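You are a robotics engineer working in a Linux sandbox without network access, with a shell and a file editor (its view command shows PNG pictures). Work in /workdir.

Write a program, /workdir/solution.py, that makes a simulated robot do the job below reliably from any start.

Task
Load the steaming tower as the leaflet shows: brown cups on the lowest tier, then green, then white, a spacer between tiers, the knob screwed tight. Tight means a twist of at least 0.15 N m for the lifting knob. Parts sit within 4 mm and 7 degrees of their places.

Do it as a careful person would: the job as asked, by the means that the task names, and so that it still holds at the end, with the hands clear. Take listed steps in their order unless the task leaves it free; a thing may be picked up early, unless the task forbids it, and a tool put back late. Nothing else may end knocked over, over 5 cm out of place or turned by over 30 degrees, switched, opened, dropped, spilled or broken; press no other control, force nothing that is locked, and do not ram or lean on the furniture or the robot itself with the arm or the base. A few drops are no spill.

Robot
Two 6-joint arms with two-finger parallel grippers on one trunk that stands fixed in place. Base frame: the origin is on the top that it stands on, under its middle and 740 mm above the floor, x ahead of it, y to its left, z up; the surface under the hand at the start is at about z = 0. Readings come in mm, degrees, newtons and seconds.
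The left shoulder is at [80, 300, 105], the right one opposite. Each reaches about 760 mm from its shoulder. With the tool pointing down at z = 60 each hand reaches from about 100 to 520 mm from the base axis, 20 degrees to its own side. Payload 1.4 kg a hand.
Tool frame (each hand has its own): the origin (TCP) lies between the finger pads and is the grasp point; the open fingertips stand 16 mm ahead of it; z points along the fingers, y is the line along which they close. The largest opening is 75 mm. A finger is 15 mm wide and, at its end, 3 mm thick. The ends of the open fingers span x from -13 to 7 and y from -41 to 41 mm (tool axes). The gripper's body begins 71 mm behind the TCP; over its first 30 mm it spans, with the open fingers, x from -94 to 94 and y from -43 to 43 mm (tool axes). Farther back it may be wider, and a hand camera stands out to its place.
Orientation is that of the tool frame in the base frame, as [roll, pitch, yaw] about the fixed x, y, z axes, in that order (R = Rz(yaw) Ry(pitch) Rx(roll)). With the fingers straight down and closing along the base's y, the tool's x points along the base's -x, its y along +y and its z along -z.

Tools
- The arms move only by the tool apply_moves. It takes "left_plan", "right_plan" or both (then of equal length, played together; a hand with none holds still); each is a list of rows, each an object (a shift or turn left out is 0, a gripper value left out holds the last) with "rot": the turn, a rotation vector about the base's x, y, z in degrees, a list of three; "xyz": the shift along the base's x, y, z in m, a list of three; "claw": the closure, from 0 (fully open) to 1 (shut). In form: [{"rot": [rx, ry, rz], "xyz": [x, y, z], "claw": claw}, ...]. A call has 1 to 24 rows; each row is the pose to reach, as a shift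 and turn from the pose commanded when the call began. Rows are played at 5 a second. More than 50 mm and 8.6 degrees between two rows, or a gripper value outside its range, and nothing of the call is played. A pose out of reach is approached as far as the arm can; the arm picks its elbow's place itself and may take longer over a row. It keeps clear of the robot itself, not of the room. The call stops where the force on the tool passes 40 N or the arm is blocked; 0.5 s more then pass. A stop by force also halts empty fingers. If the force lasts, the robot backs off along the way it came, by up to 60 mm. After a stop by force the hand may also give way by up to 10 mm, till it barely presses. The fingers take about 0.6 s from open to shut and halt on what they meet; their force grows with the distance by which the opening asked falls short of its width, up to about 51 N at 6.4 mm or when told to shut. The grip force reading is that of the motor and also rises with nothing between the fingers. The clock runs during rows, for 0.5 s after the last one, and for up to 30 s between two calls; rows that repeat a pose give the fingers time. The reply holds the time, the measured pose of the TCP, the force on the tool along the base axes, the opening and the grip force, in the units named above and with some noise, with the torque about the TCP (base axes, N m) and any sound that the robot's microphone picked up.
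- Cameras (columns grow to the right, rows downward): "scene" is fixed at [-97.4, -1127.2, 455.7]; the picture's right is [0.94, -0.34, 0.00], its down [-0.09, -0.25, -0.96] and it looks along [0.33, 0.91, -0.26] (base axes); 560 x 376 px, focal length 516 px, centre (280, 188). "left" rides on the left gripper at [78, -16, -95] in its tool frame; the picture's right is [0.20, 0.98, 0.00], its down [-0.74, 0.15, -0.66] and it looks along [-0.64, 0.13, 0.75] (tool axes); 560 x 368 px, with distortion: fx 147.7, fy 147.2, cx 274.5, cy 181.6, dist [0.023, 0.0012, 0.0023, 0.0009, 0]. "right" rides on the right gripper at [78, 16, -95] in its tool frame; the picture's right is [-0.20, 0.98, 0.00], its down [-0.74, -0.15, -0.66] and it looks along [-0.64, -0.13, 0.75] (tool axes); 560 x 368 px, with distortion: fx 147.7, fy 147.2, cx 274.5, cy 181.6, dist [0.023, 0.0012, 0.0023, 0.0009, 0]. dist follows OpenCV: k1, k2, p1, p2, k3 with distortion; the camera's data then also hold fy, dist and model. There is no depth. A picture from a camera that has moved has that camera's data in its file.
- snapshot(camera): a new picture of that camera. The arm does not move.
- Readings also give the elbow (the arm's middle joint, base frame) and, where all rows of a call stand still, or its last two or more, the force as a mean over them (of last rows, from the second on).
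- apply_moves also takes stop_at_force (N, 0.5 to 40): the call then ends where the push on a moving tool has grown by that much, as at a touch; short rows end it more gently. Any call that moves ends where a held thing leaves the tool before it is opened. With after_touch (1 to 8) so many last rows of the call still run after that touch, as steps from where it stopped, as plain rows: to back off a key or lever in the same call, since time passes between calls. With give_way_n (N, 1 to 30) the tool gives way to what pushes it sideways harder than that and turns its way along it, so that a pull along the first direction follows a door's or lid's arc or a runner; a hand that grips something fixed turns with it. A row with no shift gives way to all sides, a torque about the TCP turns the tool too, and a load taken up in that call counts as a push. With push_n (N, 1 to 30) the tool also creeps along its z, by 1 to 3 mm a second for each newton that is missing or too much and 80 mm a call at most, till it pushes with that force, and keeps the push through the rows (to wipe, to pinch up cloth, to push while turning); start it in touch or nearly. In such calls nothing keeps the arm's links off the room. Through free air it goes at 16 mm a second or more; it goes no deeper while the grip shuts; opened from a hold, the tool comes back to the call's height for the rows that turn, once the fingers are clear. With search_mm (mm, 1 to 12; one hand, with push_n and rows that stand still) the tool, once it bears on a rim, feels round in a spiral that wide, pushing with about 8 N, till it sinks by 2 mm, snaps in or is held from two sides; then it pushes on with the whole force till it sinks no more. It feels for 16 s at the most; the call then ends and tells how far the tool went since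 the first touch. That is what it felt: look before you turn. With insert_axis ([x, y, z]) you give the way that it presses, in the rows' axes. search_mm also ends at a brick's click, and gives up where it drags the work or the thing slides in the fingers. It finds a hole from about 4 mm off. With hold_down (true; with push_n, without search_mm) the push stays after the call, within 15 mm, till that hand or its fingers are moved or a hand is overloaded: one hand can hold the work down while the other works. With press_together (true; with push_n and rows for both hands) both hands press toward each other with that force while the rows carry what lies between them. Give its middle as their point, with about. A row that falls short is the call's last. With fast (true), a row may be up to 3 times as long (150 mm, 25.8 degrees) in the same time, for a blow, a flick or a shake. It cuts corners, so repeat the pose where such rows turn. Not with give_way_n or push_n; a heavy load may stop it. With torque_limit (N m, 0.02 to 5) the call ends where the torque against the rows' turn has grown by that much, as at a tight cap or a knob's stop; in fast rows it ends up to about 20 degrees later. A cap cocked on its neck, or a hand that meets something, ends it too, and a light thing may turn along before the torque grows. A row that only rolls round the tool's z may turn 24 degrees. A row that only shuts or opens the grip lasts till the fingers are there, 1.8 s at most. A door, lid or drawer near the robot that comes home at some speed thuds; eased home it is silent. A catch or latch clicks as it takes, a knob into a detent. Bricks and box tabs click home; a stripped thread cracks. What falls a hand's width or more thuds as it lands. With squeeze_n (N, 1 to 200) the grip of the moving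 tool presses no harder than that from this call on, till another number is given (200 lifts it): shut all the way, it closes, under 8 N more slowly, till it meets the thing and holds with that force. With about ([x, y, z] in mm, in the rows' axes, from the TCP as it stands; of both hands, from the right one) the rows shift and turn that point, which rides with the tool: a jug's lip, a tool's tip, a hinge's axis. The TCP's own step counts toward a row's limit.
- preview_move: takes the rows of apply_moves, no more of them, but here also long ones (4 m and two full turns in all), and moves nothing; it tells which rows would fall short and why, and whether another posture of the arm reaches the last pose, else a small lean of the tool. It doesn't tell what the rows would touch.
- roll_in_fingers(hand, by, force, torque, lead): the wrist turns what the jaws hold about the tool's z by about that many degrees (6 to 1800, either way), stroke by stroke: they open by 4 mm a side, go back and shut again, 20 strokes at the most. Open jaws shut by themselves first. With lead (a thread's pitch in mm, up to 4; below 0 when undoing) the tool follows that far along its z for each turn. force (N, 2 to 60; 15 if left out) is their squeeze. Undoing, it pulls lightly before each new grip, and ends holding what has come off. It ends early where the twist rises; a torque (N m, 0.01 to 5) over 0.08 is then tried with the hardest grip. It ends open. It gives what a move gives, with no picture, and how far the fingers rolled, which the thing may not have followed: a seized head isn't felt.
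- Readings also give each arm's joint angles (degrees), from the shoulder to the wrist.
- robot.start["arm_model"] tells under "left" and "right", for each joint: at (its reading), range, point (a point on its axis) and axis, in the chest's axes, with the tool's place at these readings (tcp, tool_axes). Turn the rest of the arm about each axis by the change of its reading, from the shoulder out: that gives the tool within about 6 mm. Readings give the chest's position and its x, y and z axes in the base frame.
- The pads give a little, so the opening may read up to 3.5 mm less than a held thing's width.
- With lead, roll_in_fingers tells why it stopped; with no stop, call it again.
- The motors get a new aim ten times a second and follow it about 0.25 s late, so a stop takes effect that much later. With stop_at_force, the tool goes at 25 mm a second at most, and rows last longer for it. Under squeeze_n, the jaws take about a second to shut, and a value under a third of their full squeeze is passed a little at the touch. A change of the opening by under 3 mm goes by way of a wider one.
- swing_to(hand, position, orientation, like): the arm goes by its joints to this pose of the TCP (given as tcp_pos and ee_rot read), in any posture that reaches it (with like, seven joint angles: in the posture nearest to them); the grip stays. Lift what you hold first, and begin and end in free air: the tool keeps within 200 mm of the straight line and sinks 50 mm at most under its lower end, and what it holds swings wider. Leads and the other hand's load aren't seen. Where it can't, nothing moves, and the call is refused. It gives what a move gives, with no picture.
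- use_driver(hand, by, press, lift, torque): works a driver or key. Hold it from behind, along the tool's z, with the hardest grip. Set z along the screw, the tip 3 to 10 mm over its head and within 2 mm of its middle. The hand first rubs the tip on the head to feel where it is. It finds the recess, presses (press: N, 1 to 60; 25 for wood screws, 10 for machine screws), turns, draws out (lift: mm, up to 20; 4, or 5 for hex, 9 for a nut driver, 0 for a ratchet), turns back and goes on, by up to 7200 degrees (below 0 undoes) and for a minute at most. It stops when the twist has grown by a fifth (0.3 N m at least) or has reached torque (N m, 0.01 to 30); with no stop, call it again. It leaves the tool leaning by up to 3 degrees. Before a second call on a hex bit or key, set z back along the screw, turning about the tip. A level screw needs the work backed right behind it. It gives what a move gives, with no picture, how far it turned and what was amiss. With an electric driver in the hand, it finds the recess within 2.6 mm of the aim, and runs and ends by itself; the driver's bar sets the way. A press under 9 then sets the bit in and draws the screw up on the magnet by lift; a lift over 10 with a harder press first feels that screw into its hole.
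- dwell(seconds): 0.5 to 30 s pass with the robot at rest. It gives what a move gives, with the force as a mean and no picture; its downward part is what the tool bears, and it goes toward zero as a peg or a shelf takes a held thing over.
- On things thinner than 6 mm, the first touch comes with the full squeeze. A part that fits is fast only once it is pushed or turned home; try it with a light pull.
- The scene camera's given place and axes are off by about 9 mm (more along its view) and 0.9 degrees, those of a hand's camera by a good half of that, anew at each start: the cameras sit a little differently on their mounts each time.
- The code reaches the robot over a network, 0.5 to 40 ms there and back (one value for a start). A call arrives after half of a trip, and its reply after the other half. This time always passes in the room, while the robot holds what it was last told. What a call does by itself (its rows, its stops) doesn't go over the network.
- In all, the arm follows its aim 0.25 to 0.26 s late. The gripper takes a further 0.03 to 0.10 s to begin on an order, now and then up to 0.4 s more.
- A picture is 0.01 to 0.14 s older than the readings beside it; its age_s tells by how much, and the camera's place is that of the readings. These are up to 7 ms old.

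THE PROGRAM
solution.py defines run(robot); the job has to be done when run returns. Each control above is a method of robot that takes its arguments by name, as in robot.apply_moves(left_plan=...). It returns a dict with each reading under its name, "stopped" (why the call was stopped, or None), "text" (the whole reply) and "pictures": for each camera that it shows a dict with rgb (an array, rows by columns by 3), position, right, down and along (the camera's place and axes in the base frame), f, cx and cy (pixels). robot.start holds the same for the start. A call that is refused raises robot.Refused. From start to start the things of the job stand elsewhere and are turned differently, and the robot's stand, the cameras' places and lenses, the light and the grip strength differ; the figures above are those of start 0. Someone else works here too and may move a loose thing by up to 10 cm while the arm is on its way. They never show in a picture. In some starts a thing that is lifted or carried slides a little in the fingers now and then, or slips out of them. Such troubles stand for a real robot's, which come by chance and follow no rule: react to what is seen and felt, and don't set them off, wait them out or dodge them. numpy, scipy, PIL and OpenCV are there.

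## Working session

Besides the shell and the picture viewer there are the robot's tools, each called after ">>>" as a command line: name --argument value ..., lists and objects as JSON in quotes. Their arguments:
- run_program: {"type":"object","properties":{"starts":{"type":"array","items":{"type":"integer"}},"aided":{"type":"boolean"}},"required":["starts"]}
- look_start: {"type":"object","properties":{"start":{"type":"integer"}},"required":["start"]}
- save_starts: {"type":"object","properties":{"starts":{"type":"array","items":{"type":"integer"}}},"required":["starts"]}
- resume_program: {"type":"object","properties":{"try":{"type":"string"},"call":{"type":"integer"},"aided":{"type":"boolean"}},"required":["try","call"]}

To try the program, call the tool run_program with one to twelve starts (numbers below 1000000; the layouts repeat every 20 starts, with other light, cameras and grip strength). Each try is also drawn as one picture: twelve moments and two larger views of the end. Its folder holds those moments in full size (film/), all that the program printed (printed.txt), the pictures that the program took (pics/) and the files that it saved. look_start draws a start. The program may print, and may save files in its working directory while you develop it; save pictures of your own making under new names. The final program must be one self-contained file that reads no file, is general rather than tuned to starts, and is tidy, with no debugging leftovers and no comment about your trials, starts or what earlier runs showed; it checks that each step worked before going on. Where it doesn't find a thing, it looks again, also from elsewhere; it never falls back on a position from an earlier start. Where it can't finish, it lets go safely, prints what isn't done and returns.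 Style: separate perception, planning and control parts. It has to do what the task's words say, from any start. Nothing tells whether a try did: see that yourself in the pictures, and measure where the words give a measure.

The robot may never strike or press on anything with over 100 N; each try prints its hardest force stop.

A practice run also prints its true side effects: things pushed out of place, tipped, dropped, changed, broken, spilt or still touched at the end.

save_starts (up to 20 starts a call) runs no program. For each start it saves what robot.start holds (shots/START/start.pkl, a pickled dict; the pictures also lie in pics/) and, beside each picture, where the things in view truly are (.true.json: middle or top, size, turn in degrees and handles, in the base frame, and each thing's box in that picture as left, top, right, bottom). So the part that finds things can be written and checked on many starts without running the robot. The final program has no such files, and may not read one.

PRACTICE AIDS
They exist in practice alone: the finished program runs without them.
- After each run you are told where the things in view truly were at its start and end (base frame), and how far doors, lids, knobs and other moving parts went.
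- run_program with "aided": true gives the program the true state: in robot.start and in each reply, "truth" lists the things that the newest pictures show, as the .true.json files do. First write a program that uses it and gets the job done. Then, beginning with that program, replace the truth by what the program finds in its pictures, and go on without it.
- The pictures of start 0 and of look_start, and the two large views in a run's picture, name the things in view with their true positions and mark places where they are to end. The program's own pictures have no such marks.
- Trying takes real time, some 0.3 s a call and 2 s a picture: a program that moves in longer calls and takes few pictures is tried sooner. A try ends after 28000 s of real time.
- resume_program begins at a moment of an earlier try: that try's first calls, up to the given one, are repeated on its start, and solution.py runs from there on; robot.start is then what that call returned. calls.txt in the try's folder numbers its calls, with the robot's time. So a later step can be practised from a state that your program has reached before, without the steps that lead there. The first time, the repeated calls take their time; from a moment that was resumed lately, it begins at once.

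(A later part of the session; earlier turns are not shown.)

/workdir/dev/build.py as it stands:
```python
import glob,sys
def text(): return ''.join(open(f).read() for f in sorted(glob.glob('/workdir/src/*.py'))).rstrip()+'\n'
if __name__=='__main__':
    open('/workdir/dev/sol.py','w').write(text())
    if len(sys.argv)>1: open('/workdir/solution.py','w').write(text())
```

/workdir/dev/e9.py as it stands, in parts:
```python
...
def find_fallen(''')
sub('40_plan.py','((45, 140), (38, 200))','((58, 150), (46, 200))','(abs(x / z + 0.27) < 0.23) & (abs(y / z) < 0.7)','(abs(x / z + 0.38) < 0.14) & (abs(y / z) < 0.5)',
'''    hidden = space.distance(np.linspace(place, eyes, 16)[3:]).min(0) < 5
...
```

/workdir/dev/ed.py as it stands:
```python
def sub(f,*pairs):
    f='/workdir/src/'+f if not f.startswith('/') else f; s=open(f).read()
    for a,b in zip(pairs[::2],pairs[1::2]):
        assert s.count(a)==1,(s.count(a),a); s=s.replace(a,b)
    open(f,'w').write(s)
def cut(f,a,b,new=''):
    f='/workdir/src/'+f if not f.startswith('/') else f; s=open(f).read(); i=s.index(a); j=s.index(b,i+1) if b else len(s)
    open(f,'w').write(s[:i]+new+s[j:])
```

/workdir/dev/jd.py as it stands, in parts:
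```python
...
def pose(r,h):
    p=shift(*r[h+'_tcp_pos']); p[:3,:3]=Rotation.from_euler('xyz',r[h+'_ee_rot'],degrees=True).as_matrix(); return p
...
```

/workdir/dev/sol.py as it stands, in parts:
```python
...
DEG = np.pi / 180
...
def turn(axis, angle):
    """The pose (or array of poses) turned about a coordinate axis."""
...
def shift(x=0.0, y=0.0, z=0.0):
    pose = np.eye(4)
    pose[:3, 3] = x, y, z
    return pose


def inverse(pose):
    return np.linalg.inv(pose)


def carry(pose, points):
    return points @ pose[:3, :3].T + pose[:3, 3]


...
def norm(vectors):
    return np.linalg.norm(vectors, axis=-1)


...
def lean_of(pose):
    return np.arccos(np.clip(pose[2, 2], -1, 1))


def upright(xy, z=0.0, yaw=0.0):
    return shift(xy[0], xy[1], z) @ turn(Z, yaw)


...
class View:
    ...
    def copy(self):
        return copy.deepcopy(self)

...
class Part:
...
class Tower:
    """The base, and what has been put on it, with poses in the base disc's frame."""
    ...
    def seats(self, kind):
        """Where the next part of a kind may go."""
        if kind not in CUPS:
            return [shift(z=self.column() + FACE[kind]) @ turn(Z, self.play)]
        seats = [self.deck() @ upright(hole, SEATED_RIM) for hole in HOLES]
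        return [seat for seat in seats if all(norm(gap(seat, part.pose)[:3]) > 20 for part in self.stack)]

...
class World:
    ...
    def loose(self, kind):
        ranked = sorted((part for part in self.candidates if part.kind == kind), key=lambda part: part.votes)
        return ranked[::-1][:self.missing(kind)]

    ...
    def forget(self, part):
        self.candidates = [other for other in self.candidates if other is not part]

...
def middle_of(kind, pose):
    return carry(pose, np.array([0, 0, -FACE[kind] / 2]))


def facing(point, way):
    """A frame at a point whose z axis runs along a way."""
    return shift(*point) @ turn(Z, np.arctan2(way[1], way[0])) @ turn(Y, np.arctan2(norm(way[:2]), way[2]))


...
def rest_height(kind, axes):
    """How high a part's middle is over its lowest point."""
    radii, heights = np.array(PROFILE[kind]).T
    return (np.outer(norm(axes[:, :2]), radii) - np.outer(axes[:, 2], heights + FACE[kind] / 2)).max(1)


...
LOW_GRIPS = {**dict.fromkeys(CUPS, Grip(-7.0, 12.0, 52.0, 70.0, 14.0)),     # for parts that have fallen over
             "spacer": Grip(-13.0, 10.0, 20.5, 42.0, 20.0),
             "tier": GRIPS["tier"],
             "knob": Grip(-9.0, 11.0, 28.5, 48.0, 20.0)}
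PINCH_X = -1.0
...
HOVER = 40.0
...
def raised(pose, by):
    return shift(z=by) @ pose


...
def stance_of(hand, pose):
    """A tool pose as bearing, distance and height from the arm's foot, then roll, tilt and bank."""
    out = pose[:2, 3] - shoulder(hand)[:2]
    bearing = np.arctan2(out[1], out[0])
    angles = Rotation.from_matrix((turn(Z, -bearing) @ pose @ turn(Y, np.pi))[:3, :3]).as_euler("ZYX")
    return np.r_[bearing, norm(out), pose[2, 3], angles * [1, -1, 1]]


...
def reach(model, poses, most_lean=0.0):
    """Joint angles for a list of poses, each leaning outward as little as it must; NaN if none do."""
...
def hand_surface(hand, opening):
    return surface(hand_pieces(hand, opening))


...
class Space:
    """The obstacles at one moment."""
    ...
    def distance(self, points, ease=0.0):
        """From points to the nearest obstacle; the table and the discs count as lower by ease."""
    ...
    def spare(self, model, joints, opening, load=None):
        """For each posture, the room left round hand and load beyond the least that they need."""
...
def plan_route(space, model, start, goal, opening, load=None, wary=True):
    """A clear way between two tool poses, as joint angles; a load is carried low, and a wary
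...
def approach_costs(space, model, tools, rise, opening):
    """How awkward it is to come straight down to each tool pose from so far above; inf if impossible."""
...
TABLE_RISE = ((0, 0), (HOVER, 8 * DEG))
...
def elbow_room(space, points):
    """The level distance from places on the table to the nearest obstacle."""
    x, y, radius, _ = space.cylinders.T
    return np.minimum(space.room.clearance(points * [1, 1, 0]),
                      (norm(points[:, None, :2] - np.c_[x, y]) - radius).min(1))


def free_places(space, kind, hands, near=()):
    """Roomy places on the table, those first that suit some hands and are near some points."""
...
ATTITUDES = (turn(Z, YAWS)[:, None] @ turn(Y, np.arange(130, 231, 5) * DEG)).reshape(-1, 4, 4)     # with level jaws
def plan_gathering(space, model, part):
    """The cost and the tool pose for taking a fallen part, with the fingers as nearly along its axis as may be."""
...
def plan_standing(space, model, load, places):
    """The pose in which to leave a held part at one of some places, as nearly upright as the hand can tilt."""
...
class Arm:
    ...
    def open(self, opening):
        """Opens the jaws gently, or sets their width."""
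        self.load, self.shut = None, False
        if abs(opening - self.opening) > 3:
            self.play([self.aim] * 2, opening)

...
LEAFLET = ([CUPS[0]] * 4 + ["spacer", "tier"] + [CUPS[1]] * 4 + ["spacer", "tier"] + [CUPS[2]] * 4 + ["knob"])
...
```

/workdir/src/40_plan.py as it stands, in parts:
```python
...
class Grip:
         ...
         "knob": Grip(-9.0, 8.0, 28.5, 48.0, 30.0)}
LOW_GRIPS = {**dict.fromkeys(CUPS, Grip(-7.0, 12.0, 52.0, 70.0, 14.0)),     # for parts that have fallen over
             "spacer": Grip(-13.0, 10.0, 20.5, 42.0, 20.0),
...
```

View /workdir/v/a.png

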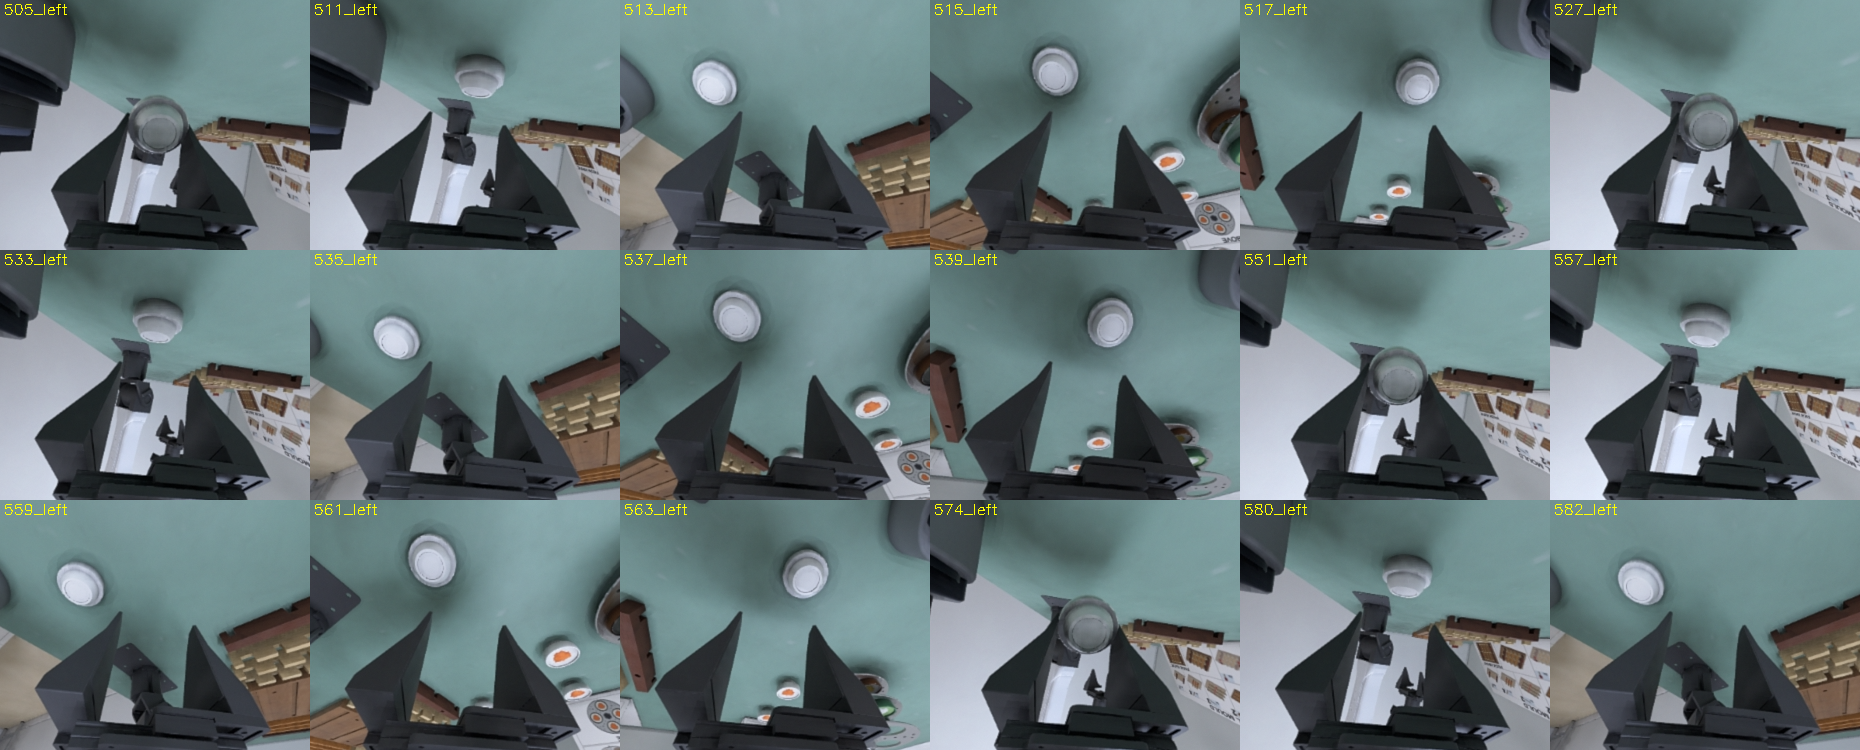

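```bash
cd /workdir/runs/017_start209; python - <<'EOF'
import glob,cv2,numpy as np
ims=[]
for f,(x,y) in (('511',(170,75)),('533',(158,70)),('505',(157,125)),('551',(157,125))):
    a=cv2.imread(f'pics/{f}_left.png')[40:290,120:430][y-45:y+45,x-45:x+45]
    ims.append(cv2.resize(cv2.convertScaleAbs(a,alpha=1.5),None,fx=5,fy=5,interpolation=cv2.INTER_CUBIC))
cv2.imwrite('/workdir/v/a.png',np.hstack(ims))
EOF
cd /workdir/runs; grep -h -E "FOUND|SETDOWN" 016_*/log.txt | cut -c1-200 | head -90
```

```text
[155 242] FOUND (array([415.2,   0.8,  19.4]), 31, [('bean c', -1.2, -1.8, 19.0, 54.0, 31)])
[174 274] SETDOWN [280.2 -99.7  26.4] 1 [('bean c', 0.8, 1.7, 13.0, 80.0, 0)]
[200 314] FOUND None
[224 358] FOUND None
[281 438] FOUND None
[300 470] FOUND (array([ 262.6, -357.1,   26. ]), 90, [('pandan', 0.4, 0.1, 26.0, -4.0, 90)])
[316 498] SETDOWN [ 251.  -297.3   29.5] 46 [('pandan', 29.0, -6.7, 13.0, -138.0, 0)]
[322 509] FOUND None
[532 829] FOUND None
[92 144] FOUND None
[143 221] FOUND None
[265 393] FOUND None
[367 591] FOUND None
[473 800] FOUND None
[511 854] SETDOWN [ 340.  -399.9   26.1] 0 [('pandan', -4.0, -5.1, 13.0, 143.0, 0)]
[597 1022] FOUND None
[635 1071] SETDOWN [ 341.4 -401.6   26.1] 0 [('pandan', -2.4, -5.4, 13.0, 145.0, 0)]
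[727 1252] FOUND None
[821 1432] FOUND None
[847 1471] FOUND (array([ 368.8, -145. ,   92.2]), 21, [('bean c', -16.8, -12.0, 20.0, -92.0, 0), ('pandan', -12.8, -14.0, 67.0, 87.0, 22), ('pandan', -3.8, -4.0, 94.0, -120.0, 22)])
[862 1501] SETDOWN [ 339.7 -399.7   26.5] 2 [('pandan', -4.7, -5.3, 13.0, -87.0, 0)]
[950 1691] FOUND None
[981 1751] FOUND (array([ 523.1, -169. ,   26. ]), 90, [('pandan', -3.1, -5.0, 26.0, -166.0, 90)])
[82 141] FOUND None
[102 176] FOUND None
[151 250] FOUND (array([ 376.7, -212.4,   26. ]), 90, [('bean c', 0.3, 3.4, 26.0, -135.0, 90)])
[170 284] SETDOWN [ 391.6 -215.9   30.1] 41 [('bean c', -22.6, -18.1, 13.0, -69.0, 0)]
[176 294] FOUND None
[273 427] FOUND None
[392 605] FOUND None
[416 642] FOUND None
[453 721] FOUND (array([450. ,  70.6,  17.7]), 80, [('tier s', -2.0, 4.4, 10.0, -62.0, 90)])
[470 757] SETDOWN [439.1  64.6  26.4] 2 [('tier s', 1.9, 5.4, 13.0, 134.0, 180)]
[552 888] FOUND None
[652 1042] FOUND (array([ 381.4, -285.3,   13. ]), 180, [('shrimp', 0.6, 4.3, 13.0, -171.0, 180)])
[667 1069] SETDOWN [ 393.1 -283.8   23.6] 115 [('shrimp', 12.9, 5.8, 13.0, -164.0, 180)]
[675 1087] FOUND (array([ 405.7, -281.3,   13. ]), 180, [('shrimp', 0.3, 3.3, 13.0, -164.0, 180)])
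[690 1117] SETDOWN [ 371.4 -383.    23.5] 115 [('shrimp', 17.6, 5.0, 13.0, -110.0, 180)]
[696 1128] FOUND (array([ 388.1, -382.8,   13. ]), 180, [('shrimp', 0.9, 4.8, 13.0, -110.0, 180)])
[711 1154] SETDOWN [ 371.7 -278.5   23.6] 115 []
[717 1166] FOUND None
[740 1200] FOUND None
[99 174] FOUND (array([110.8, -39.5,  20.6]), 50, [('bean c', -1.8, -0.5, 21.0, -36.0, 50)])
[120 211] SETDOWN [105.9 -48.1  26.2] 1 [('bean c', 0.1, 0.1, 13.0, -38.0, 0)]
[171 290] FOUND (array([369.9,   0.5,  26. ]), 90, [('bean c', -6.9, -1.5, 29.0, -164.0, 125)])
[208 362] FOUND (array([360.7,   8.9,  13. ]), 180, [('bean c', -1.7, 1.1, 13.0, -149.0, 180)])
[225 402] SETDOWN [170.2  97.2  21.2] 125 [('bean c', 12.8, 2.8, 13.0, 94.0, 180)]
[231 413] FOUND (array([183.3, 100.8,  13. ]), 180, [('bean c', -0.3, -0.8, 13.0, 94.0, 180)])
[247 443] SETDOWN [116.9   8.6  23.6] 115 [('bean c', -9.9, -12.6, 13.0, -61.0, 180)]
[253 454] FOUND (array([108.2,  -4.5,  13. ]), 180, [('bean c', -1.2, 0.5, 13.0, -61.0, 180)])
[272 489] SETDOWN [158.5  88.3  23.6] 115 [('bean c', 6.5, -16.3, 13.0, -133.0, 180)]
[278 500] FOUND (array([166.2,  72.2,  13. ]), 180, [('bean c', -1.2, -0.2, 13.0, -133.0, 180)])
[295 530] SETDOWN [120.  -11.8  23.6] 115 [('bean c', -4.0, -14.2, 13.0, 136.0, 180)]
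[301 542] FOUND (array([117.7, -26.5,  13. ]), 180, [('bean c', -1.7, 0.5, 13.0, 136.0, 180)])
[321 575] SETDOWN [137.   68.6  23.6] 115 [('bean c', -5.0, -12.6, 13.0, 54.0, 180)]
[327 586] FOUND (array([133.2,  56.7,  13. ]), 180, [('bean c', -1.2, -0.7, 13.0, 54.0, 180)])
[344 616] SETDOWN [112.8 -29.4  23.7] 115 [('bean c', -2.8, -18.6, 13.0, 62.0, 180)]
[350 627] FOUND (array([110.9, -47.6,  13. ]), 180, [('bean c', -0.9, -0.4, 13.0, 62.0, 180)])
[369 662] SETDOWN [129.4  72.8  23.6] 115 [('bean c', 19.6, -0.8, 13.0, 162.0, 180)]
[375 675] FOUND (array([149.2,  73.4,  13. ]), 180, [('bean c', -0.2, -1.4, 13.0, 162.0, 180)])
[393 706] SETDOWN [112.8 -29.4  23.6] 115 [('bean c', -11.8, -7.6, 13.0, -10.0, 180)]
[86 138] FOUND (array([ 362. , -153.4,   18.5]), 5, [('bean c', 2.0, 4.4, 20.0, -84.0, 0)])
[94 152] FOUND None
[363 788] FOUND None
[548 1282] FOUND None
[578 1330] FOUND None
[611 1379] FOUND None
[865 1970] FOUND None
[1039 2465] FOUND None
[1216 2988] FOUND None
[1269 3130] FOUND None
[1370 3304] FOUND None
[1430 3415] FOUND None
[1490 3525] FOUND None
[1550 3634] FOUND None
[1610 3743] FOUND None
[1670 3850] FOUND None
[1730 3960] FOUND None
[1790 4069] FOUND None
[92 150] FOUND None
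[214 323] FOUND None
[248 379] FOUND (array([ 118.4, -119.1,   21.5]), 13, [('cup ti', -0.4, 0.1, 27.0, -95.0, 13)])
[265 416] SETDOWN [120.  100.1   6. ] 2 [('cup ti', -0.0, -1.1, 9.0, -58.0, 0)]
[347 518] FOUND None
[375 566] FOUND None
[459 676] FOUND None
[519 765] FOUND None
[610 897] FOUND None
[677 990] FOUND None
```

View /workdir/v/a.png

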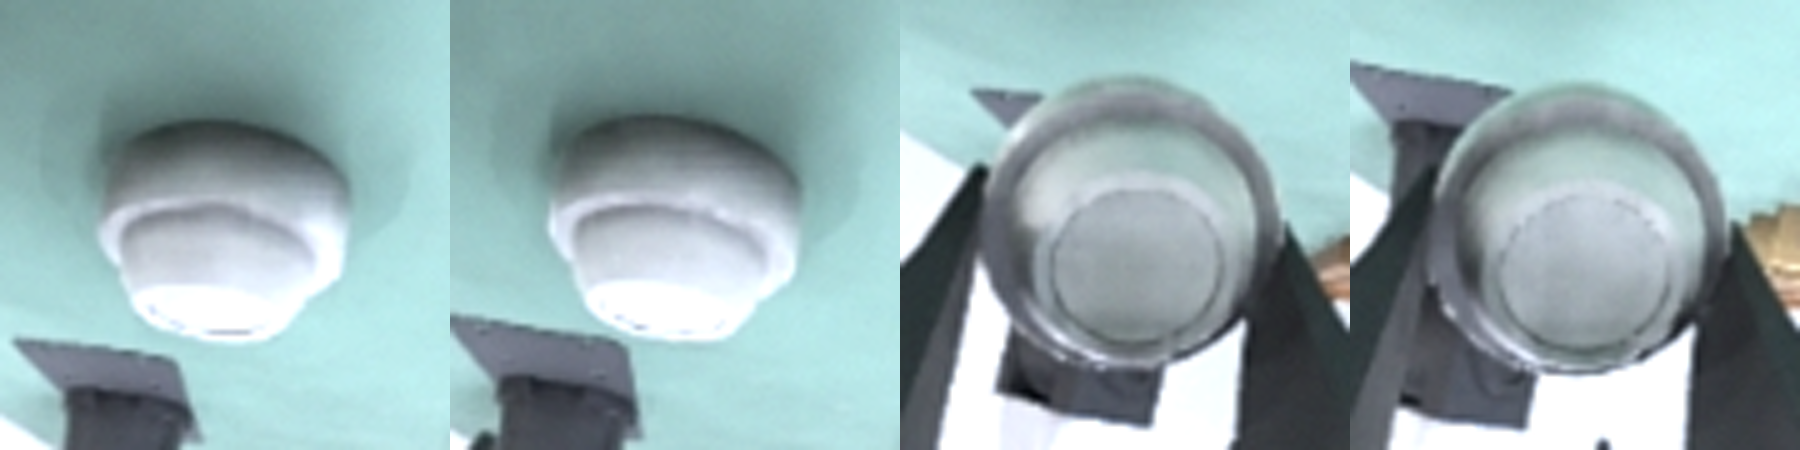

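```bash
cd /workdir/dev; cat > t32.py <<'EOF'
import pickle,sys,time
from sol import *
np.set_printoptions(precision=0,suppress=True,linewidth=200)
W=pickle.load(open('w20.pkl','rb'))
Tower.play=0.;Tower.tight=False
def staged(k,n):
    w,M=copy.deepcopy(W[list(W)[k]])
    for kind in LEAFLET[:n]:
        w.forget(w.loose(kind)[0]); w.tower.stack.append(Part(kind,w.tower.seats(kind)[0]))
    p=w.loose(LEAFLET[n])[0]; w.forget(p)
    return w,M,p
def st(h,T): return stance_of(h,T)/[DEG,1,1,DEG,DEG,DEG]
if __name__=='__main__':
  R=np.random.default_rng(int(sys.argv[1]))
  for it in range(int(sys.argv[2])):
    k=R.choice([i for i in range(20) if i!=15]); n=R.choice([0,1,2,3,6,7,8,9,12,13,14,15]); w,M,p=staged(k,n)
    for _ in range(100):
        xy=p.pose[:2,3]+R.uniform(0,.6)*(w.tower.pose-p.pose)[:2,3]+R.normal(0,40,2)
        if elbow_room(Space(w),np.r_[xy,0][None])[0]>28: break
    part=Part(p.kind,upright(xy,0)@turn(X,np.pi)); print('layout',k,'step',n,xy)
    for j in range(4):
        t=time.time(); S=Space(w); ways={h:plan_gathering(S,M[h],part) for h in M}; h=min(ways,key=lambda h:ways[h][0]); c,g=ways[h]
        if np.isinf(c): print('  no gather'); break
        load=Part(part.kind,inverse(g)@part.pose); src=part.pose[:3,3]
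        places=free_places(S,part.kind,[h],[src])
        if elbow_room(S,src[None])[0]>27: places.append(src)
        try: spot=plan_standing(S,M[h],load,places)
        except NoWay: print('  no standing'); break
        L=lean_of(spot)/DEG
        try: plan_route(S,M[h],raised(g,HOVER),raised(spot@inverse(load.pose),HOVER),52,load,False); rt=''
        except NoWay: rt='NOROUTE'
        print('  ',h,st(h,g),'->',st(h,spot@inverse(load.pose)),'lean %.0f'%L,spot[:2,3],rt,'%.1fs'%(time.time()-t))
        if L<47: break
        ax=spot[:3,2]*[1,1,0]; ax/=norm(ax)+1e-9; L=(180 if L>101 else 90 if L>80 else 50)*DEG; ax=ax*np.sin(L)+[0,0,np.cos(L)]
        part=Part(part.kind,facing(np.r_[middle_of(part.kind,spot)[:2],rest_height(part.kind,ax[None])],ax)@shift(z=13))
EOF
(python t32.py 1 8 >/tmp/a.txt & python t32.py 2 8 > /tmp/b.txt; wait); cat /tmp/a.txt /tmp/b.txt
```

```text
layout 8 step 8 [277. -41.]
   right [ 50. 340.  19. -20. -15.   0.] -> [ 37. 328.  34.  91.  45.  -0.] lean 120 [313. -91.]  3.0s
   right [ 38. 330.  19.  -0. -15.   0.] -> [ 37. 328.  34.  91.  45.  -0.] lean 120 [313. -91.]  2.5s
   right [ 38. 330.  19.  -0. -15.   0.] -> [ 37. 328.  34.  91.  45.  -0.] lean 120 [313. -91.]  2.4s
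   right [ 38. 330.  19.  -0. -15.   0.] -> [ 37. 328.  34.  91.  45.  -0.] lean 120 [313. -91.]  2.4s
layout 4 step 3 [ 224. -258.]
   right [ 14. 171.  19. -29. -15.  -0.] -> [-17. 268.  33. -28.  50.  -0.] lean 115 [ 328. -388.]  2.2s
   right [-17. 274.  19.  10. -15.  -0.] -> [-17. 268.  33. -28.  50.  -0.] lean 115 [ 328. -388.]  2.1s
   right [-17. 274.  19.  10. -15.  -0.] -> [-17. 268.  33. -28.  50.  -0.] lean 115 [ 328. -388.]  2.1s
   right [-17. 274.  19.  10. -15.  -0.] -> [-17. 268.  33. -28.  50.  -0.] lean 115 [ 328. -388.]  2.1s
layout 5 step 8 [ 482. -129.]
   right [ 22. 455.  19. -97. -15.   0.] -> [ 44. 311.  34.  91.  45.   0.] lean 120 [272. -72.]  1.8s
   right [ 45. 313.  19.   0. -15.   0.] -> [ 44. 311.  34.  91.  45.   0.] lean 120 [272. -72.]  2.5s
   right [ 45. 313.  19.   0. -15.   0.] -> [ 44. 311.  34.  91.  45.   0.] lean 120 [272. -72.]  2.6s
   right [ 45. 313.  19.   0. -15.   0.] -> [ 44. 311.  34.  91.  45.   0.] lean 120 [272. -72.]  2.5s
layout 5 step 1 [430.  85.]
   left [-30. 430.  19. -60. -15.   0.] -> [-28. 454.  33. -62.  50.   0.] lean 115 [460.  68.]  2.3s
   left [-29. 456.  19. -98. -15.  -0.] -> [-28. 454.  33. -62.  50.   0.] lean 115 [460.  68.]  2.0s
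   left [-29. 456.  19. -98. -15.  -0.] -> [-28. 454.  33. -62.  50.   0.] lean 115 [460.  68.]  2.1s
   left [-29. 456.  19. -98. -15.  -0.] -> [-28. 454.  33. -62.  50.   0.] lean 115 [460.  68.]  2.1s
layout 14 step 15 [ 129. -196.]
   right [ 56. 127.  19. -19. -15.   0.] -> [ 56. 213.  33.  42.  50.  -0.] lean 115 [ 178. -108.]  3.2s
   right [ 56. 218.  19. -19. -15.   0.] -> [ 56. 213.  33.  42.  50.  -0.] lean 115 [ 178. -108.]  3.1s
   right [ 56. 218.  19. -19. -15.   0.] -> [ 56. 213.  33.  42.  50.   0.] lean 115 [ 178. -108.]  3.1s
   right [ 56. 218.  19. -19. -15.   0.] -> [ 56. 213.  33.  42.  50.   0.] lean 115 [ 178. -108.]  3.2s
layout 6 step 0 [279. -23.]
   right [ 52. 355.  19. -14. -15.  -0.] -> [ 51. 356.  34.  91.  45.  -0.] lean 120 [271. -13.]  2.2s
   right [ 52. 358.  19. -14. -15.   0.] -> [ 51. 356.  34.  91.  45.  -0.] lean 120 [271. -13.]  2.1s
   right [ 52. 358.  19. -14. -15.   0.] -> [ 51. 356.  34.  91.  45.  -0.] lean 120 [271. -13.]  2.1s
   right [ 52. 358.  19. -14. -15.   0.] -> [ 51. 356.  34.  91.  45.  -0.] lean 120 [271. -13.]  2.1s
layout 16 step 3 [ 199. -110.]
   right [ 54. 236.  19.  81. -15.  -0.] -> [ 54. 197.  33. -47.  50.   0.] lean 115 [ 192. -138.]  2.4s
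   right [ 53. 202.  19.   7. -15.  -0.] -> [ 54. 197.  33. -47.  50.  -0.] lean 115 [ 192. -138.]  2.4s
   right [ 53. 202.  19.   7. -15.  -0.] -> [ 54. 197.  33. -47.  50.   0.] lean 115 [ 192. -138.]  2.4s
   right [ 53. 202.  19.   7. -15.  -0.] -> [ 54. 197.  33. -47.  50.   0.] lean 115 [ 192. -138.]  2.4s
layout 16 step 9 [ 181. -185.]
   right [ 43. 168.  19. -51. -15.   0.] -> [  3. 300.  34.  87.  45.   0.] lean 120 [ 360. -269.]  2.4s
   right [  4. 303.  19.  -4. -15.   0.] -> [  3. 300.  34.  87.  45.   0.] lean 120 [ 360. -269.]  2.0s
   right [  4. 303.  19.  -4. -15.   0.] -> [  3. 300.  34.  87.  45.   0.] lean 120 [ 360. -269.]  2.0s
   right [  4. 303.  19.  -4. -15.   0.] -> [  3. 300.  34.  87.  45.   0.] lean 120 [ 360. -269.]  2.0s
layout 16 step 3 [ 181. -219.]
   right [ 34. 148.  19.  -4. -15.   0.] -> [ 38. 197.  33. -45.  50.  -0.] lean 115 [ 232. -182.]  2.8s
   right [ 37. 202.  19.   1. -15.   0.] -> [ 38. 197.  33. -45.  50.  -0.] lean 115 [ 232. -182.]  2.3s
   right [ 37. 202.  19.   1. -15.   0.] -> [ 38. 197.  33. -45.  50.  -0.] lean 115 [ 232. -182.]  2.2s
   right [ 37. 202.  19.   1. -15.   0.] -> [ 38. 197.  33. -45.  50.  -0.] lean 115 [ 232. -182.]  2.2s
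layout 6 step 9 [177.  -1.]
   left [-69. 325.  19.   1. -15.  -0.] -> [-52. 357.  34.  97.  40.  -0.] lean 125 [288.  28.]  2.1s
   left [-52. 358.  19. -30. -15.   0.] -> [-52. 357.  34.  97.  40.   0.] lean 125 [288.  28.]  2.2s
   left [-52. 358.  19. -30. -15.   0.] -> [-52. 357.  34.  97.  40.   0.] lean 125 [288.  28.]  2.1s
   left [-52. 358.  19. -30. -15.   0.] -> [-52. 357.  34.  97.  40.   0.] lean 125 [288.  28.]  2.1s
layout 10 step 3 [ 163. -188.]
   right [ 47. 154.  19. -10. -15.   0.] -> [ 52. 154.  33. -59.  50.   0.] lean 115 [ 172. -182.]  2.2s
   right [ 50. 158.  19. -20. -15.   0.] -> [ 52. 154.  33. -59.  50.  -0.] lean 115 [ 172. -182.]  2.1s
   right [ 50. 158.  19. -20. -15.   0.] -> [ 52. 154.  33. -59.  50.   0.] lean 115 [ 172. -182.]  2.3s
   right [ 50. 158.  19. -20. -15.   0.] -> [ 52. 154.  33. -59.  50.   0.] lean 115 [ 172. -182.]  2.3s
layout 19 step 2 [ 281. -236.]
   right [ 16. 232.  19.  36. -15.   0.] -> [-16. 287.  33.   9.  50.   0.] lean 115 [ 352. -382.]  2.2s
   right [-16. 293.  19.   1. -15.   0.] -> [-16. 287.  33.   9.  50.   0.] lean 115 [ 352. -382.]  1.9s
   right [-16. 293.  19.   1. -15.   0.] -> [-16. 287.  33.   9.  50.   0.] lean 115 [ 352. -382.]  1.9s
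   right [-16. 293.  19.   1. -15.   0.] -> [-16. 287.  33.   9.  50.   0.] lean 115 [ 352. -382.]  2.0s
layout 14 step 8 [ 156. -193.]
   right [ 49. 145.  19.  41. -15.   0.] -> [ 33. 213.  33.  42.  50.   0.] lean 115 [ 243. -169.]  2.4s
   right [ 34. 218.  19.   4. -15.   0.] -> [ 33. 213.  33.  42.  50.   0.] lean 115 [ 243. -169.]  2.6s
   right [ 34. 218.  19.   4. -15.   0.] -> [ 33. 213.  33.  42.  50.   0.] lean 115 [ 243. -169.]  2.6s
   right [ 34. 218.  19.   4. -15.   0.] -> [ 33. 213.  33.  42.  50.   0.] lean 115 [ 243. -169.]  2.7s
layout 9 step 12 [323.   9.]
   left [-48. 393.  19. -64. -15.   0.] -> [-64. 309.  33.  34.  50.   0.] lean 115 [210.  14.]  2.2s
   left [-63. 315.  19.   3. -15.   0.] -> [-64. 309.  33.  34.  50.   0.] lean 115 [210.  14.]  2.3s
   left [-63. 315.  19.   3. -15.   0.] -> [-64. 309.  33.  34.  50.   0.] lean 115 [210.  14.]  2.3s
   left [-63. 315.  19.   3. -15.   0.] -> [-64. 309.  33.  34.  50.   0.] lean 115 [210.  14.]  2.3s
layout 1 step 0 [ 490. -393.]
   right [-12. 441.  19. -70. -15.   0.] -> [-13. 447.  33. -10.  50.   0.] lean 115 [ 511. -405.]  1.3s
   right [-13. 451.  19. 103. -15.   0.] -> [-13. 447.  33. -10.  50.   0.] lean 115 [ 511. -405.]  1.3s
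   right [-13. 451.  19. 103. -15.   0.] -> [-13. 447.  33. -10.  50.  -0.] lean 115 [ 511. -405.]  1.3s
   right [-13. 451.  19. 103. -15.   0.] -> [-13. 447.  33. -10.  50.  -0.] lean 115 [ 511. -405.]  1.3s
layout 4 step 13 [ 453. -385.]
   right [-12. 403.  19.  72. -15.   0.] -> [ -1. 360.  33.  91.  50.   0.] lean 115 [ 420. -288.]  1.9s
   right [  0. 362.  19.  22. -15.   0.] -> [ -1. 360.  33.  91.  50.  -0.] lean 115 [ 420. -288.]  2.2s
   right [  0. 362.  19.  22. -15.   0.] -> [ -1. 360.  33.  91.  50.  -0.] lean 115 [ 420. -288.]  2.2s
   right [  0. 362.  19.  22. -15.   0.] -> [ -1. 360.  33.  91.  50.  -0.] lean 115 [ 420. -288.]  2.1s
```

```bash
cd /workdir/dev; cat > t33.py <<'EOF'
from t32 import *
w,M,p=staged(14,15); part=Part(p.kind,upright([400,-350],0)@turn(X,np.pi)); S=Space(w); model=M['right']
print(w.tower.pose[:3,3])
grip = LOW_GRIPS[part.kind]
tools = shift(*carry(part.pose, np.array([0, 0, grip.height]))) @ ATTITUDES @ shift(-PINCH_X, 0, -grip.depth)
c=approach_costs(S, model, tools, TABLE_RISE, grip.opening).reshape(48,-1); print(c[::3])
print(S.spare(model,reach(model,tools),70).reshape(48,-1)[::3])
EOF
python t33.py
```

```text
[321.  43.  19.]
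[[inf inf inf inf inf inf inf inf inf inf inf inf inf inf inf inf inf inf inf inf inf]
 [inf inf inf inf inf inf inf inf inf inf inf inf inf inf inf inf inf inf inf inf inf]
 [inf inf inf inf inf inf inf inf inf inf inf inf inf inf inf inf inf inf inf inf inf]
 [inf inf inf inf inf inf inf inf inf inf inf inf inf inf inf inf inf inf inf inf inf]
 [inf inf inf inf inf inf inf inf 13. 13. 12. 12. 13. 13. inf inf inf inf inf inf inf]
 [inf inf inf inf inf inf inf inf inf inf inf inf inf inf inf inf inf inf inf inf inf]
 [inf inf inf inf inf inf inf inf inf inf inf inf inf inf inf inf inf inf inf inf inf]
 [inf inf inf inf inf inf inf inf inf inf inf inf inf inf inf inf inf inf inf inf inf]
 [inf inf inf inf inf inf inf inf inf inf inf inf inf inf inf inf inf inf inf inf inf]
 [inf inf inf inf inf inf inf inf inf inf inf inf inf inf inf inf inf inf inf inf inf]
 [inf inf inf inf inf inf inf inf inf inf inf inf inf inf inf inf inf inf inf inf inf]
 [inf inf inf inf inf inf inf inf inf inf inf inf inf inf inf inf inf inf inf inf inf]
 [inf inf inf inf inf inf inf inf inf inf inf inf inf inf inf inf inf inf inf inf inf]
 [inf inf inf inf inf inf inf inf inf inf inf inf inf inf inf inf inf inf inf inf inf]
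 [inf inf inf inf inf inf inf inf inf inf inf inf inf inf inf inf inf inf inf inf inf]
 [inf inf inf inf inf inf inf inf inf inf inf inf inf inf inf inf inf inf inf inf inf]]
[[ -7.  -7.  -7.  -7.  -7.  -7.  -7.  -7.  -7.  -6.  -6.  -6.  -6.  -6.  -6. -inf -inf -inf -inf -inf -inf]
 [-11. -11. -11. -10.  -7.  -7.  -8.  -8.  -8.  -8.  -8.  -8.  -8.  -8.  -8. -inf -inf -inf -inf -inf -inf]
 [-11. -11. -11. -11.  -8.  -8.  -8.  -8.  -8.  -8.  -8.  -7.  -7.  -7.  -7.  -7.  -7. -inf -inf -inf -inf]
 [-11. -11. -11. -11.  -7.  -7.  -7.  -7.  -6.  -4.  -2.  -1.  -1.  -1.  -2.  -2.  -2.  -2.  -6. -16. -26.]
 [-inf -inf -11. -10.  -4.  -3.  -1.  -0.   0.   1.   1.   1.   0.   0.  -0.  -0.  -0.  -0.  -6. -16. -26.]
 [-inf -inf -inf -inf -inf -inf -inf -inf -inf  -5.  -3.  -1.  -1.  -1.  -2.  -2.  -2.  -2.  -6. -16. -26.]
 [-inf -inf -inf -inf -inf -inf -inf -inf -inf -inf -inf -inf -inf -inf -inf -inf -inf -inf -inf -inf -inf]
 [-inf -inf -inf -inf -inf -inf -inf -inf -inf -inf -inf -inf -inf -inf -inf -inf -inf -inf -inf -inf -inf]
 [-inf -inf -inf -inf -inf -inf -inf -inf -inf -inf -inf -inf -inf -inf -inf -inf -inf -inf -inf -inf -inf]
 [-inf -inf -inf -inf -inf -inf -inf -inf -inf -inf -inf -inf -inf -inf -inf -inf -inf -inf -inf -inf -inf]
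 [-inf -inf -inf -inf -inf -inf -inf -inf -inf -inf -inf -inf -inf  -8.  -9. -10. -10. -10. -11. -16. -26.]
 [-inf -inf -inf -inf -inf  -4.  -6.  -7.  -8.  -8.  -7.  -8.  -8.  -8.  -9. -10. -11. -11. -11. -21. -37.]
 [ -7.  -2.  -2.  -2.  -1.  -1.  -1.  -0.  -3.  -4.  -5.  -6.  -7.  -7.  -8.  -9. -10. -10. -10. -16. -26.]
 [ -7.  -2.  -2.  -2.  -5.  -7.  -8.  -8.  -8.  -8.  -8.  -8.  -8.  -8.  -9.  -9. -10. -11. -inf -inf -inf]
 [ -8.  -8.  -8.  -8.  -8.  -8.  -8.  -8.  -8.  -8.  -8.  -8.  -8.  -8.  -9.  -9. -inf -inf -inf -inf -inf]
 [ -8.  -8.  -8.  -8.  -8.  -8.  -8.  -7.  -7.  -7.  -7.  -7.  -7.  -7.  -7. -inf -inf -inf -inf -inf -inf]]
```

```bash
cd /workdir/dev; sed -i 's/\[400,-350\]/[243,-169]/' t33.py; cat >> t33.py <<'EOF'
loc=hand_surface('right',72)
for i in range(21):
    P=carry(tools[i],loc); d=S.distance(P[None],np.maximum(16 - 0.4 * norm(loc - [0, 0, 16]), 0))[0]-2-.035*norm(loc); k=d.argmin(); print(130+5*i,loc[k],P[k],'%.1f'%d[k],P[:,2].min().round(1))
EOF
python t33.py
```

```text
[321.  43.  19.]
[[inf inf inf inf inf inf inf inf 12. 11. 11. 11. 12. 12. inf inf inf inf inf inf inf]
 [inf inf inf inf inf inf inf inf 12. 11. 10. 11. 11. 12. inf inf inf inf inf inf inf]
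 [inf inf inf inf inf inf inf inf 12. 11. 10. 11. 11. 12. inf inf inf inf inf inf inf]
 [inf inf inf inf inf inf inf inf 12. 11. 10. 11. 12. 12. inf inf inf inf inf inf inf]
 [inf inf inf inf inf inf inf inf 13. 12. 11. 11. 12. 12. inf inf inf inf inf inf inf]
 [inf inf inf inf inf inf inf inf 13. 12. 11. 12. 12. 13. inf inf inf inf inf inf inf]
 [inf inf inf inf inf inf inf inf 13. 12. 11. 12. 13. 13. inf inf inf inf inf inf inf]
 [inf inf inf inf inf inf inf inf inf 14. 12. 12. 13. 13. inf inf inf inf inf inf inf]
 [inf inf inf inf inf inf inf inf inf inf inf inf inf inf inf inf inf inf inf inf inf]
 [inf inf inf inf inf inf inf inf inf inf inf inf inf inf inf inf inf inf inf inf inf]
 [inf inf inf inf inf inf inf inf inf inf inf inf inf inf inf inf inf inf inf inf inf]
 [inf inf inf inf inf inf inf inf inf inf inf inf inf inf inf inf inf inf inf inf inf]
 [inf inf inf inf inf inf inf inf inf inf inf 14. 13. 13. inf inf inf inf inf inf inf]
 [inf inf inf inf inf inf inf inf 14. 13. 12. 12. 13. 13. inf inf inf inf inf inf inf]
 [inf inf inf inf inf inf inf inf 13. 12. 11. 12. 12. 13. inf inf inf inf inf inf inf]
 [inf inf inf inf inf inf inf inf 13. 12. 11. 11. 12. 12. inf inf inf inf inf inf inf]]
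[[ -7.  -2.  -2.  -2.  -1.  -1.  -1.  -0.   0.   1.   1.   1.   0.   0.  -0.  -0.  -0.  -0.  -6. -16. -inf]
 [-28. -12.  -4.  -2.  -1.  -1.  -1.  -0.   0.   1.   1.   1.   0.   0.  -0.  -0.  -0.  -0.  -6. -inf -inf]
 [-31. -14.  -2.  -2.  -1.  -1.  -1.  -0.   0.   1.   1.   1.   0.   0.  -4. -12. -17. -21. -24. -inf -inf]
 [ -7.  -2.  -2.  -2.  -1.  -1.  -1.  -0.   0.   1.   1.   1.   0.   0.  -3. -16. -30. -44. -60. -76. -inf]
 [ -7.  -2.  -2.  -2.  -1.  -1.  -1.  -0.   0.   1.   1.   1.   0.   0.  -0. -13. -27. -41. -57. -60. -60.]
 [ -7.  -2.  -2.  -2.  -1.  -1.  -1.  -0.   0.   1.   1.   1.   0.   0.  -0.  -3.  -4.  -3.  -6. -16. -26.]
 [-inf -inf -inf -inf  -1.  -1.  -1.  -0.   0.   1.   1.   1.   0.   0.  -0.  -0.  -0.  -0.  -6. -16. -26.]
 [-inf -inf -inf -inf -inf -inf -inf -inf -inf   1.   1.   1.   0.   0.  -0.  -0.  -0.  -0.  -6. -16. -26.]
 [-inf -inf -inf -inf -inf -inf -inf -inf -inf -inf -inf -inf -inf -inf -inf -inf  -0.  -0.  -6. -16. -26.]
 [-inf -inf -inf -inf -inf -inf -inf -inf -inf -inf -inf -inf -inf -inf -inf -inf -inf -inf -inf -inf -inf]
 [-inf -inf -inf -inf -inf -inf -inf -inf -inf -inf -inf -inf -inf -inf -inf -inf -inf -inf -inf -inf -inf]
 [-inf -inf -inf -inf -inf -inf -inf -inf -inf -inf -inf -inf -inf -inf -inf -inf -inf -inf -11. -16. -26.]
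 [-inf -inf -inf -inf -inf -inf -inf -inf -inf -inf -inf   1.   0.   0.  -0.  -0.  -0.  -0.  -6. -16. -26.]
 [-inf -inf -inf -inf -inf  -1.  -1.  -0.   0.   1.   1.   1.   0.   0.  -0.  -0.  -0.  -0.  -6. -16. -26.]
 [-inf  -2.  -2.  -2.  -1.  -1.  -1.  -0.   0.   1.   1.   1.   0.   0.  -0.  -0.  -0.  -0.  -6. -16. -26.]
 [ -7.  -2.  -2.  -2.  -1.  -1.  -1.  -0.   0.   1.   1.   1.   0.   0.  -0.  -0.  -0.  -0.  -6. -16. -26.]]
130 [ 106.    9. -105.] [  84. -160.    0.] -7.0 -0.2
135 [  5. -36.  16.] [ 242. -205.   -0.] -2.0 -0.1
140 [  5. -36.  16.] [ 241. -205.    0.] -1.8 0.1
145 [  5. -36.  16.] [ 240. -205.    0.] -1.6 0.3
150 [  5. -36.  16.] [ 240. -205.    1.] -1.4 0.5
155 [  5. -36.  16.] [ 239. -205.    1.] -1.1 0.8
160 [  5. -36.  16.] [ 239. -205.    1.] -0.7 1.2
165 [  5. -36.  16.] [ 238. -205.    2.] -0.3 1.6
170 [  5. -36.  16.] [ 238. -205.    2.] 0.1 2.0
175 [  5. -36.  16.] [ 237. -205.    2.] 0.6 2.5
180 [ -5. -36.  16.] [ 247. -205.    3.] 1.1 3.0
185 [ -5. -36.  16.] [ 247. -205.    3.] 0.7 2.7
190 [ -5. -36.  16.] [ 246. -205.    2.] 0.4 2.4
195 [ -5. -36.  16.] [ 246. -205.    2.] 0.2 2.1
200 [ -5. -36.  16.] [ 245. -205.    2.] -0.1 1.9
205 [ -5. -36.  16.] [ 245. -205.    2.] -0.2 1.7
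210 [ -5. -36.  16.] [ 244. -205.    2.] -0.4 1.5
215 [ -5. -36.  16.] [ 244. -205.    1.] -0.5 1.4
220 [-94. -60. -57.] [ 359. -229.    0.] -6.3 0.1
225 [-94. -60. -57.] [ 358. -229.  -10.] -16.4 -10.0
230 [-94. -60. -57.] [ 356. -229.  -20.] -26.3 -19.9
```

```bash
cd /workdir/dev; python - <<'EOF'
from ed import *
sub('40_plan.py',"Grip(-7.0, 12.0, 52.0, 70.0, 14.0)),     # for","Grip(-10.0, 11.5, 52.0, 70.0, 14.0)),    # for")
EOF
python build.py; (python t32.py 1 12 >/tmp/a.txt & python t32.py 2 12 > /tmp/b.txt; wait); cat /tmp/a.txt /tmp/b.txt
```

```text
layout 8 step 8 [277. -41.]
   right [ 50. 329.  17.   3.  45.   0.] -> [ 37. 329.  37. -67. -35.  -0.] lean 100 [309. -94.]  2.8s
   right [ 40. 323.  33. -70.  50.   0.] -> [  36.  326.   25. -104.  -40.    0.] lean 0 [ 320. -100.]  2.4s
layout 4 step 3 [ 224. -258.]
   left [-74. 573.  17.  -1.  45.  -0.] -> [-81. 405.  35.  88. -45.   0.] lean 90 [ 107. -102.]  1.9s
   right [ 76. 205.  35. -68.  35.   0.] -> [  75.  244.   29. -127.  -40.    0.] lean 15 [118. -57.]  2.8s
layout 5 step 8 [ 482. -129.]
   right [ 22. 447.  17.   0.  45.  -0.] -> [ 46. 312.  36.  74. -40.   0.] lean 95 [286. -91.]  2.0s
   right [ 43. 308.  33.  77.  50.   0.] -> [ 44. 299.  25.  76. -40.   0.] lean 0 [ 280. -100.]  2.7s
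layout 5 step 1 [430.  85.]
   right [ 45. 528.  17.  45.  45.   0.] -> [ 46. 257.  36.  44. -40.   0.] lean 95 [ 240. -133.]  1.9s
   right [  43.  247.   35. -133.  -45.    0.] -> [ 44. 246.  23.  16.  45.  -0.] lean 0 [ 240. -120.]  2.4s
layout 14 step 15 [ 129. -196.]
   left [-82. 492.  17.  -8.  45.   0.] -> [-81. 424.  35.  96. -45.   0.] lean 90 [ 107. -123.]  2.0s
   right [ 74. 184.  35. -59.  35.   0.] -> [ 73. 228.  29. -88. -40.   0.] lean 15 [117. -79.]  3.1s
layout 6 step 0 [279. -23.]
   left [-56. 382.  17.  26.  45.  -0.] -> [-51. 384.  38.  81. -30.   0.] lean 105 [289.  -6.]  2.1s
   right [ 51. 376.  17.  17.  45.  -0.] -> [ 52. 385.  37.  76. -35.   0.] lean 100 [308. -10.]  2.3s
   right [ 50. 381.  33.  78.  50.   0.] -> [  51.  382.   29. -118.  -30.    0.] lean 10 [299.   2.]  2.3s
layout 16 step 3 [ 199. -110.]
   right [ 55. 227.  17. -17.  45.  -0.] -> [ 54. 201.  36.  66. -40.   0.] lean 95 [ 186. -151.]  2.7s
   right [  50.  196.   35. -110.  -45.    0.] -> [ 55. 193.  23. -40.  45.   0.] lean 0 [ 180. -140.]  2.6s
layout 16 step 9 [ 181. -185.]
   left [-76. 491.  17.  16.  45.  -0.] -> [-57. 260.  36. 109. -40.   0.] lean 95 [192.  70.]  2.5s
   right [ 70. 393.  33. -18.  50.   0.] -> [ 80. 386.  25. -80. -40.   0.] lean 0 [120.  80.]  2.6s
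layout 8 step 2 [464. -65.]
   right [ 30. 459.  17.   7.  45.  -0.] -> [ 22. 324.  38.  60. -30.   0.] lean 105 [ 358. -192.]  1.6s
   right [ 22. 314.  17.   1.  45.   0.] -> [ 22. 324.  38.  60. -30.   0.] lean 105 [ 358. -192.]  1.8s
   right [ 22. 314.  17.   1.  45.   0.] -> [ 22. 324.  38.  60. -30.   0.] lean 105 [ 358. -192.]  1.9s
   right [ 22. 314.  17.   1.  45.   0.] -> [ 22. 324.  38.  60. -30.   0.] lean 105 [ 358. -192.]  1.9s
layout 18 step 1 [ 383. -248.]
   right [  9. 319.  17.  21.  45.   0.] -> [  3. 381.  37. -78. -35.  -0.] lean 100 [ 437. -268.]  2.0s
   right [  5. 378.  33. -80.  50.   0.] -> [ -6. 345.  27.  58. -35.   0.] lean 5 [ 399. -341.]  2.1s
layout 10 step 9 [ 265. -406.]
   right [-28. 223.  17.  21.  45.  -0.] -> [-28. 208.  36.  58. -40.   0.] lean 95 [ 229. -406.]  2.2s
   right [-32. 200.  33.  62.  50.   0.] -> [-28. 211.  25.  43. -40.   0.] lean 0 [ 240. -400.]  2.2s
layout 19 step 13 [ 474. -379.]
   right [-11. 413.  17.   3.  45.   0.] -> [  1. 361.  36.  74. -40.   0.] lean 95 [ 417. -313.]  1.9s
   right [ -2. 357.  33.  77.  50.  -0.] -> [ -5. 304.  25. -63. -40.   0.] lean 0 [ 360. -320.]  2.3s
layout 16 step 3 [ 181. -219.]
   left [-77. 524.  17.  10.  45.  -0.] -> [-70. 296.  38. 130. -30.   0.] lean 105 [154.   9.]  2.4s
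   left [-70. 288.  17.   3.  45.  -0.] -> [-56. 214.  36. 123. -40.   0.] lean 95 [175. 108.]  2.3s
   right [ 74. 424.  33.  -7.  50.  -0.] -> [ 83. 403.  25. -83. -40.  -0.] lean 0 [100. 100.]  2.6s
layout 6 step 9 [177.  -1.]
   right [ 68. 312.  17.   7.  45.   0.] -> [ 79. 226.  37. -19. -35.   0.] lean 100 [ 94. -91.]  2.3s
   right [ 81. 213.  34. -21.  40.   0.] -> [  79.  220.   28. -131.  -40.    0.] lean 10 [ 99. -78.]  2.5s
layout 10 step 3 [ 163. -188.]
   left [-78. 490.  17.  -4.  45.   0.] -> [-76. 265.  35. 114. -45.  -0.] lean 90 [110.  32.]  2.3s
   left [-78. 268.  38. 115.  -5.   0.] -> [-84. 205.  33.  24. -40.  -0.] lean 55 [ 75. 109.]  4.3s
   left [-86. 192.  31.  26.  40.   0.] -> [-84. 202.  27.  32. -10.   0.] lean 0 [ 80. 100.]  2.6s
layout 19 step 2 [ 281. -236.]
   left [-67. 574.  17. -53.  45.  -0.] -> [-35. 273.  36.  73. -40.   0.] lean 95 [270. 132.]  1.8s
   right [ 64. 481.  33. -27.  50.   0.] -> [  75.  492.   25. -113.  -40.    0.] lean 0 [180. 180.]  1.8s
layout 14 step 8 [ 156. -193.]
   left [-79. 494.  17.  -4.  45.   0.] -> [-67. 258.  37. 134. -35.   0.] lean 100 [155.  48.]  1.8s
   right [ 75. 361.  33.  -7.  50.  -0.] -> [ 63. 298.  25.  65. -40.   0.] lean 0 [200. -40.]  2.1s
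layout 9 step 12 [323.   9.]
   right [ 49. 398.  17.  26.  45.   0.] -> [ 46. 383.  35. -84. -45.   0.] lean 90 [310. -12.]  2.1s
   left [-51. 405.  36.  14.  20.   0.] -> [-64. 315.  31. -71. -40.  -0.] lean 30 [205.  25.]  2.2s
layout 1 step 0 [ 490. -393.]
   right [-12. 432.  18.  -3.  40.  -0.] -> [ 13. 369.  38.  77. -35.   0.] lean 105 [ 420. -233.]  1.4s
   right [ 14. 369.  18. -89.  40.   0.] -> [ 13. 369.  38.  77. -35.   0.] lean 105 [ 420. -233.]  2.1s
   right [ 14. 369.  18. -89.  40.   0.] -> [ 13. 369.  38.  77. -35.   0.] lean 105 [ 420. -233.]  2.1s
   right [ 14. 369.  18. -89.  40.   0.] -> [ 13. 369.  38.  77. -35.   0.] lean 105 [ 420. -233.]  2.1s
layout 4 step 13 [ 453. -385.]
   right [-12. 393.  17.   5.  45.  -0.] -> [  1. 360.  36.  82. -40.   0.] lean 95 [ 418. -313.]  2.0s
   right [ -2. 359.  33.  84.  50.  -0.] -> [ -3. 303.  25.  70. -40.   0.] lean 0 [ 360. -320.]  2.4s
layout 11 step 13 [ 455. -248.]
   right [  7. 390.  17.   0.  45.  -0.] -> [  7. 382.  36.  91. -40.   0.] lean 95 [ 442. -273.]  2.3s
   right [  4. 383.  35. -87. -45.   0.] -> [  3. 292.  23.  12.  45.   0.] lean 0 [ 360. -280.]  2.2s
layout 6 step 7 [279. -31.]
   right [ 51. 338.  17.  -6.  45.  -0.] -> [ 38. 329.  36.  67. -40.  -0.] lean 95 [ 323. -113.]  2.4s
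   right [ 36. 324.  34.  69.  40.   0.] -> [  34.  313.   28. -116.  -40.    0.] lean 10 [ 320. -118.]  2.3s
layout 19 step 6 [ 416. -170.]
   left [-53. 582.  17. -15.  45.   0.] -> [-29. 323.  36.  82. -40.   0.] lean 95 [332. 130.]  1.8s
   left [-31. 321.  35. -96. -40.   0.] -> [-32. 296.  23.   2.  50.  -0.] lean 0 [320. 140.]  2.5s
layout 19 step 2 [ 274. -348.]
   right [-15. 215.  17.  60.  45.   0.] -> [-57. 187.  36. 109. -40.   0.] lean 95 [ 152. -470.]  2.0s
   right [-61. 193.  35. -67. -45.   0.] -> [-60. 183.  23.  53.  45.   0.] lean 0 [ 160. -460.] NOROUTE 4.2s
```

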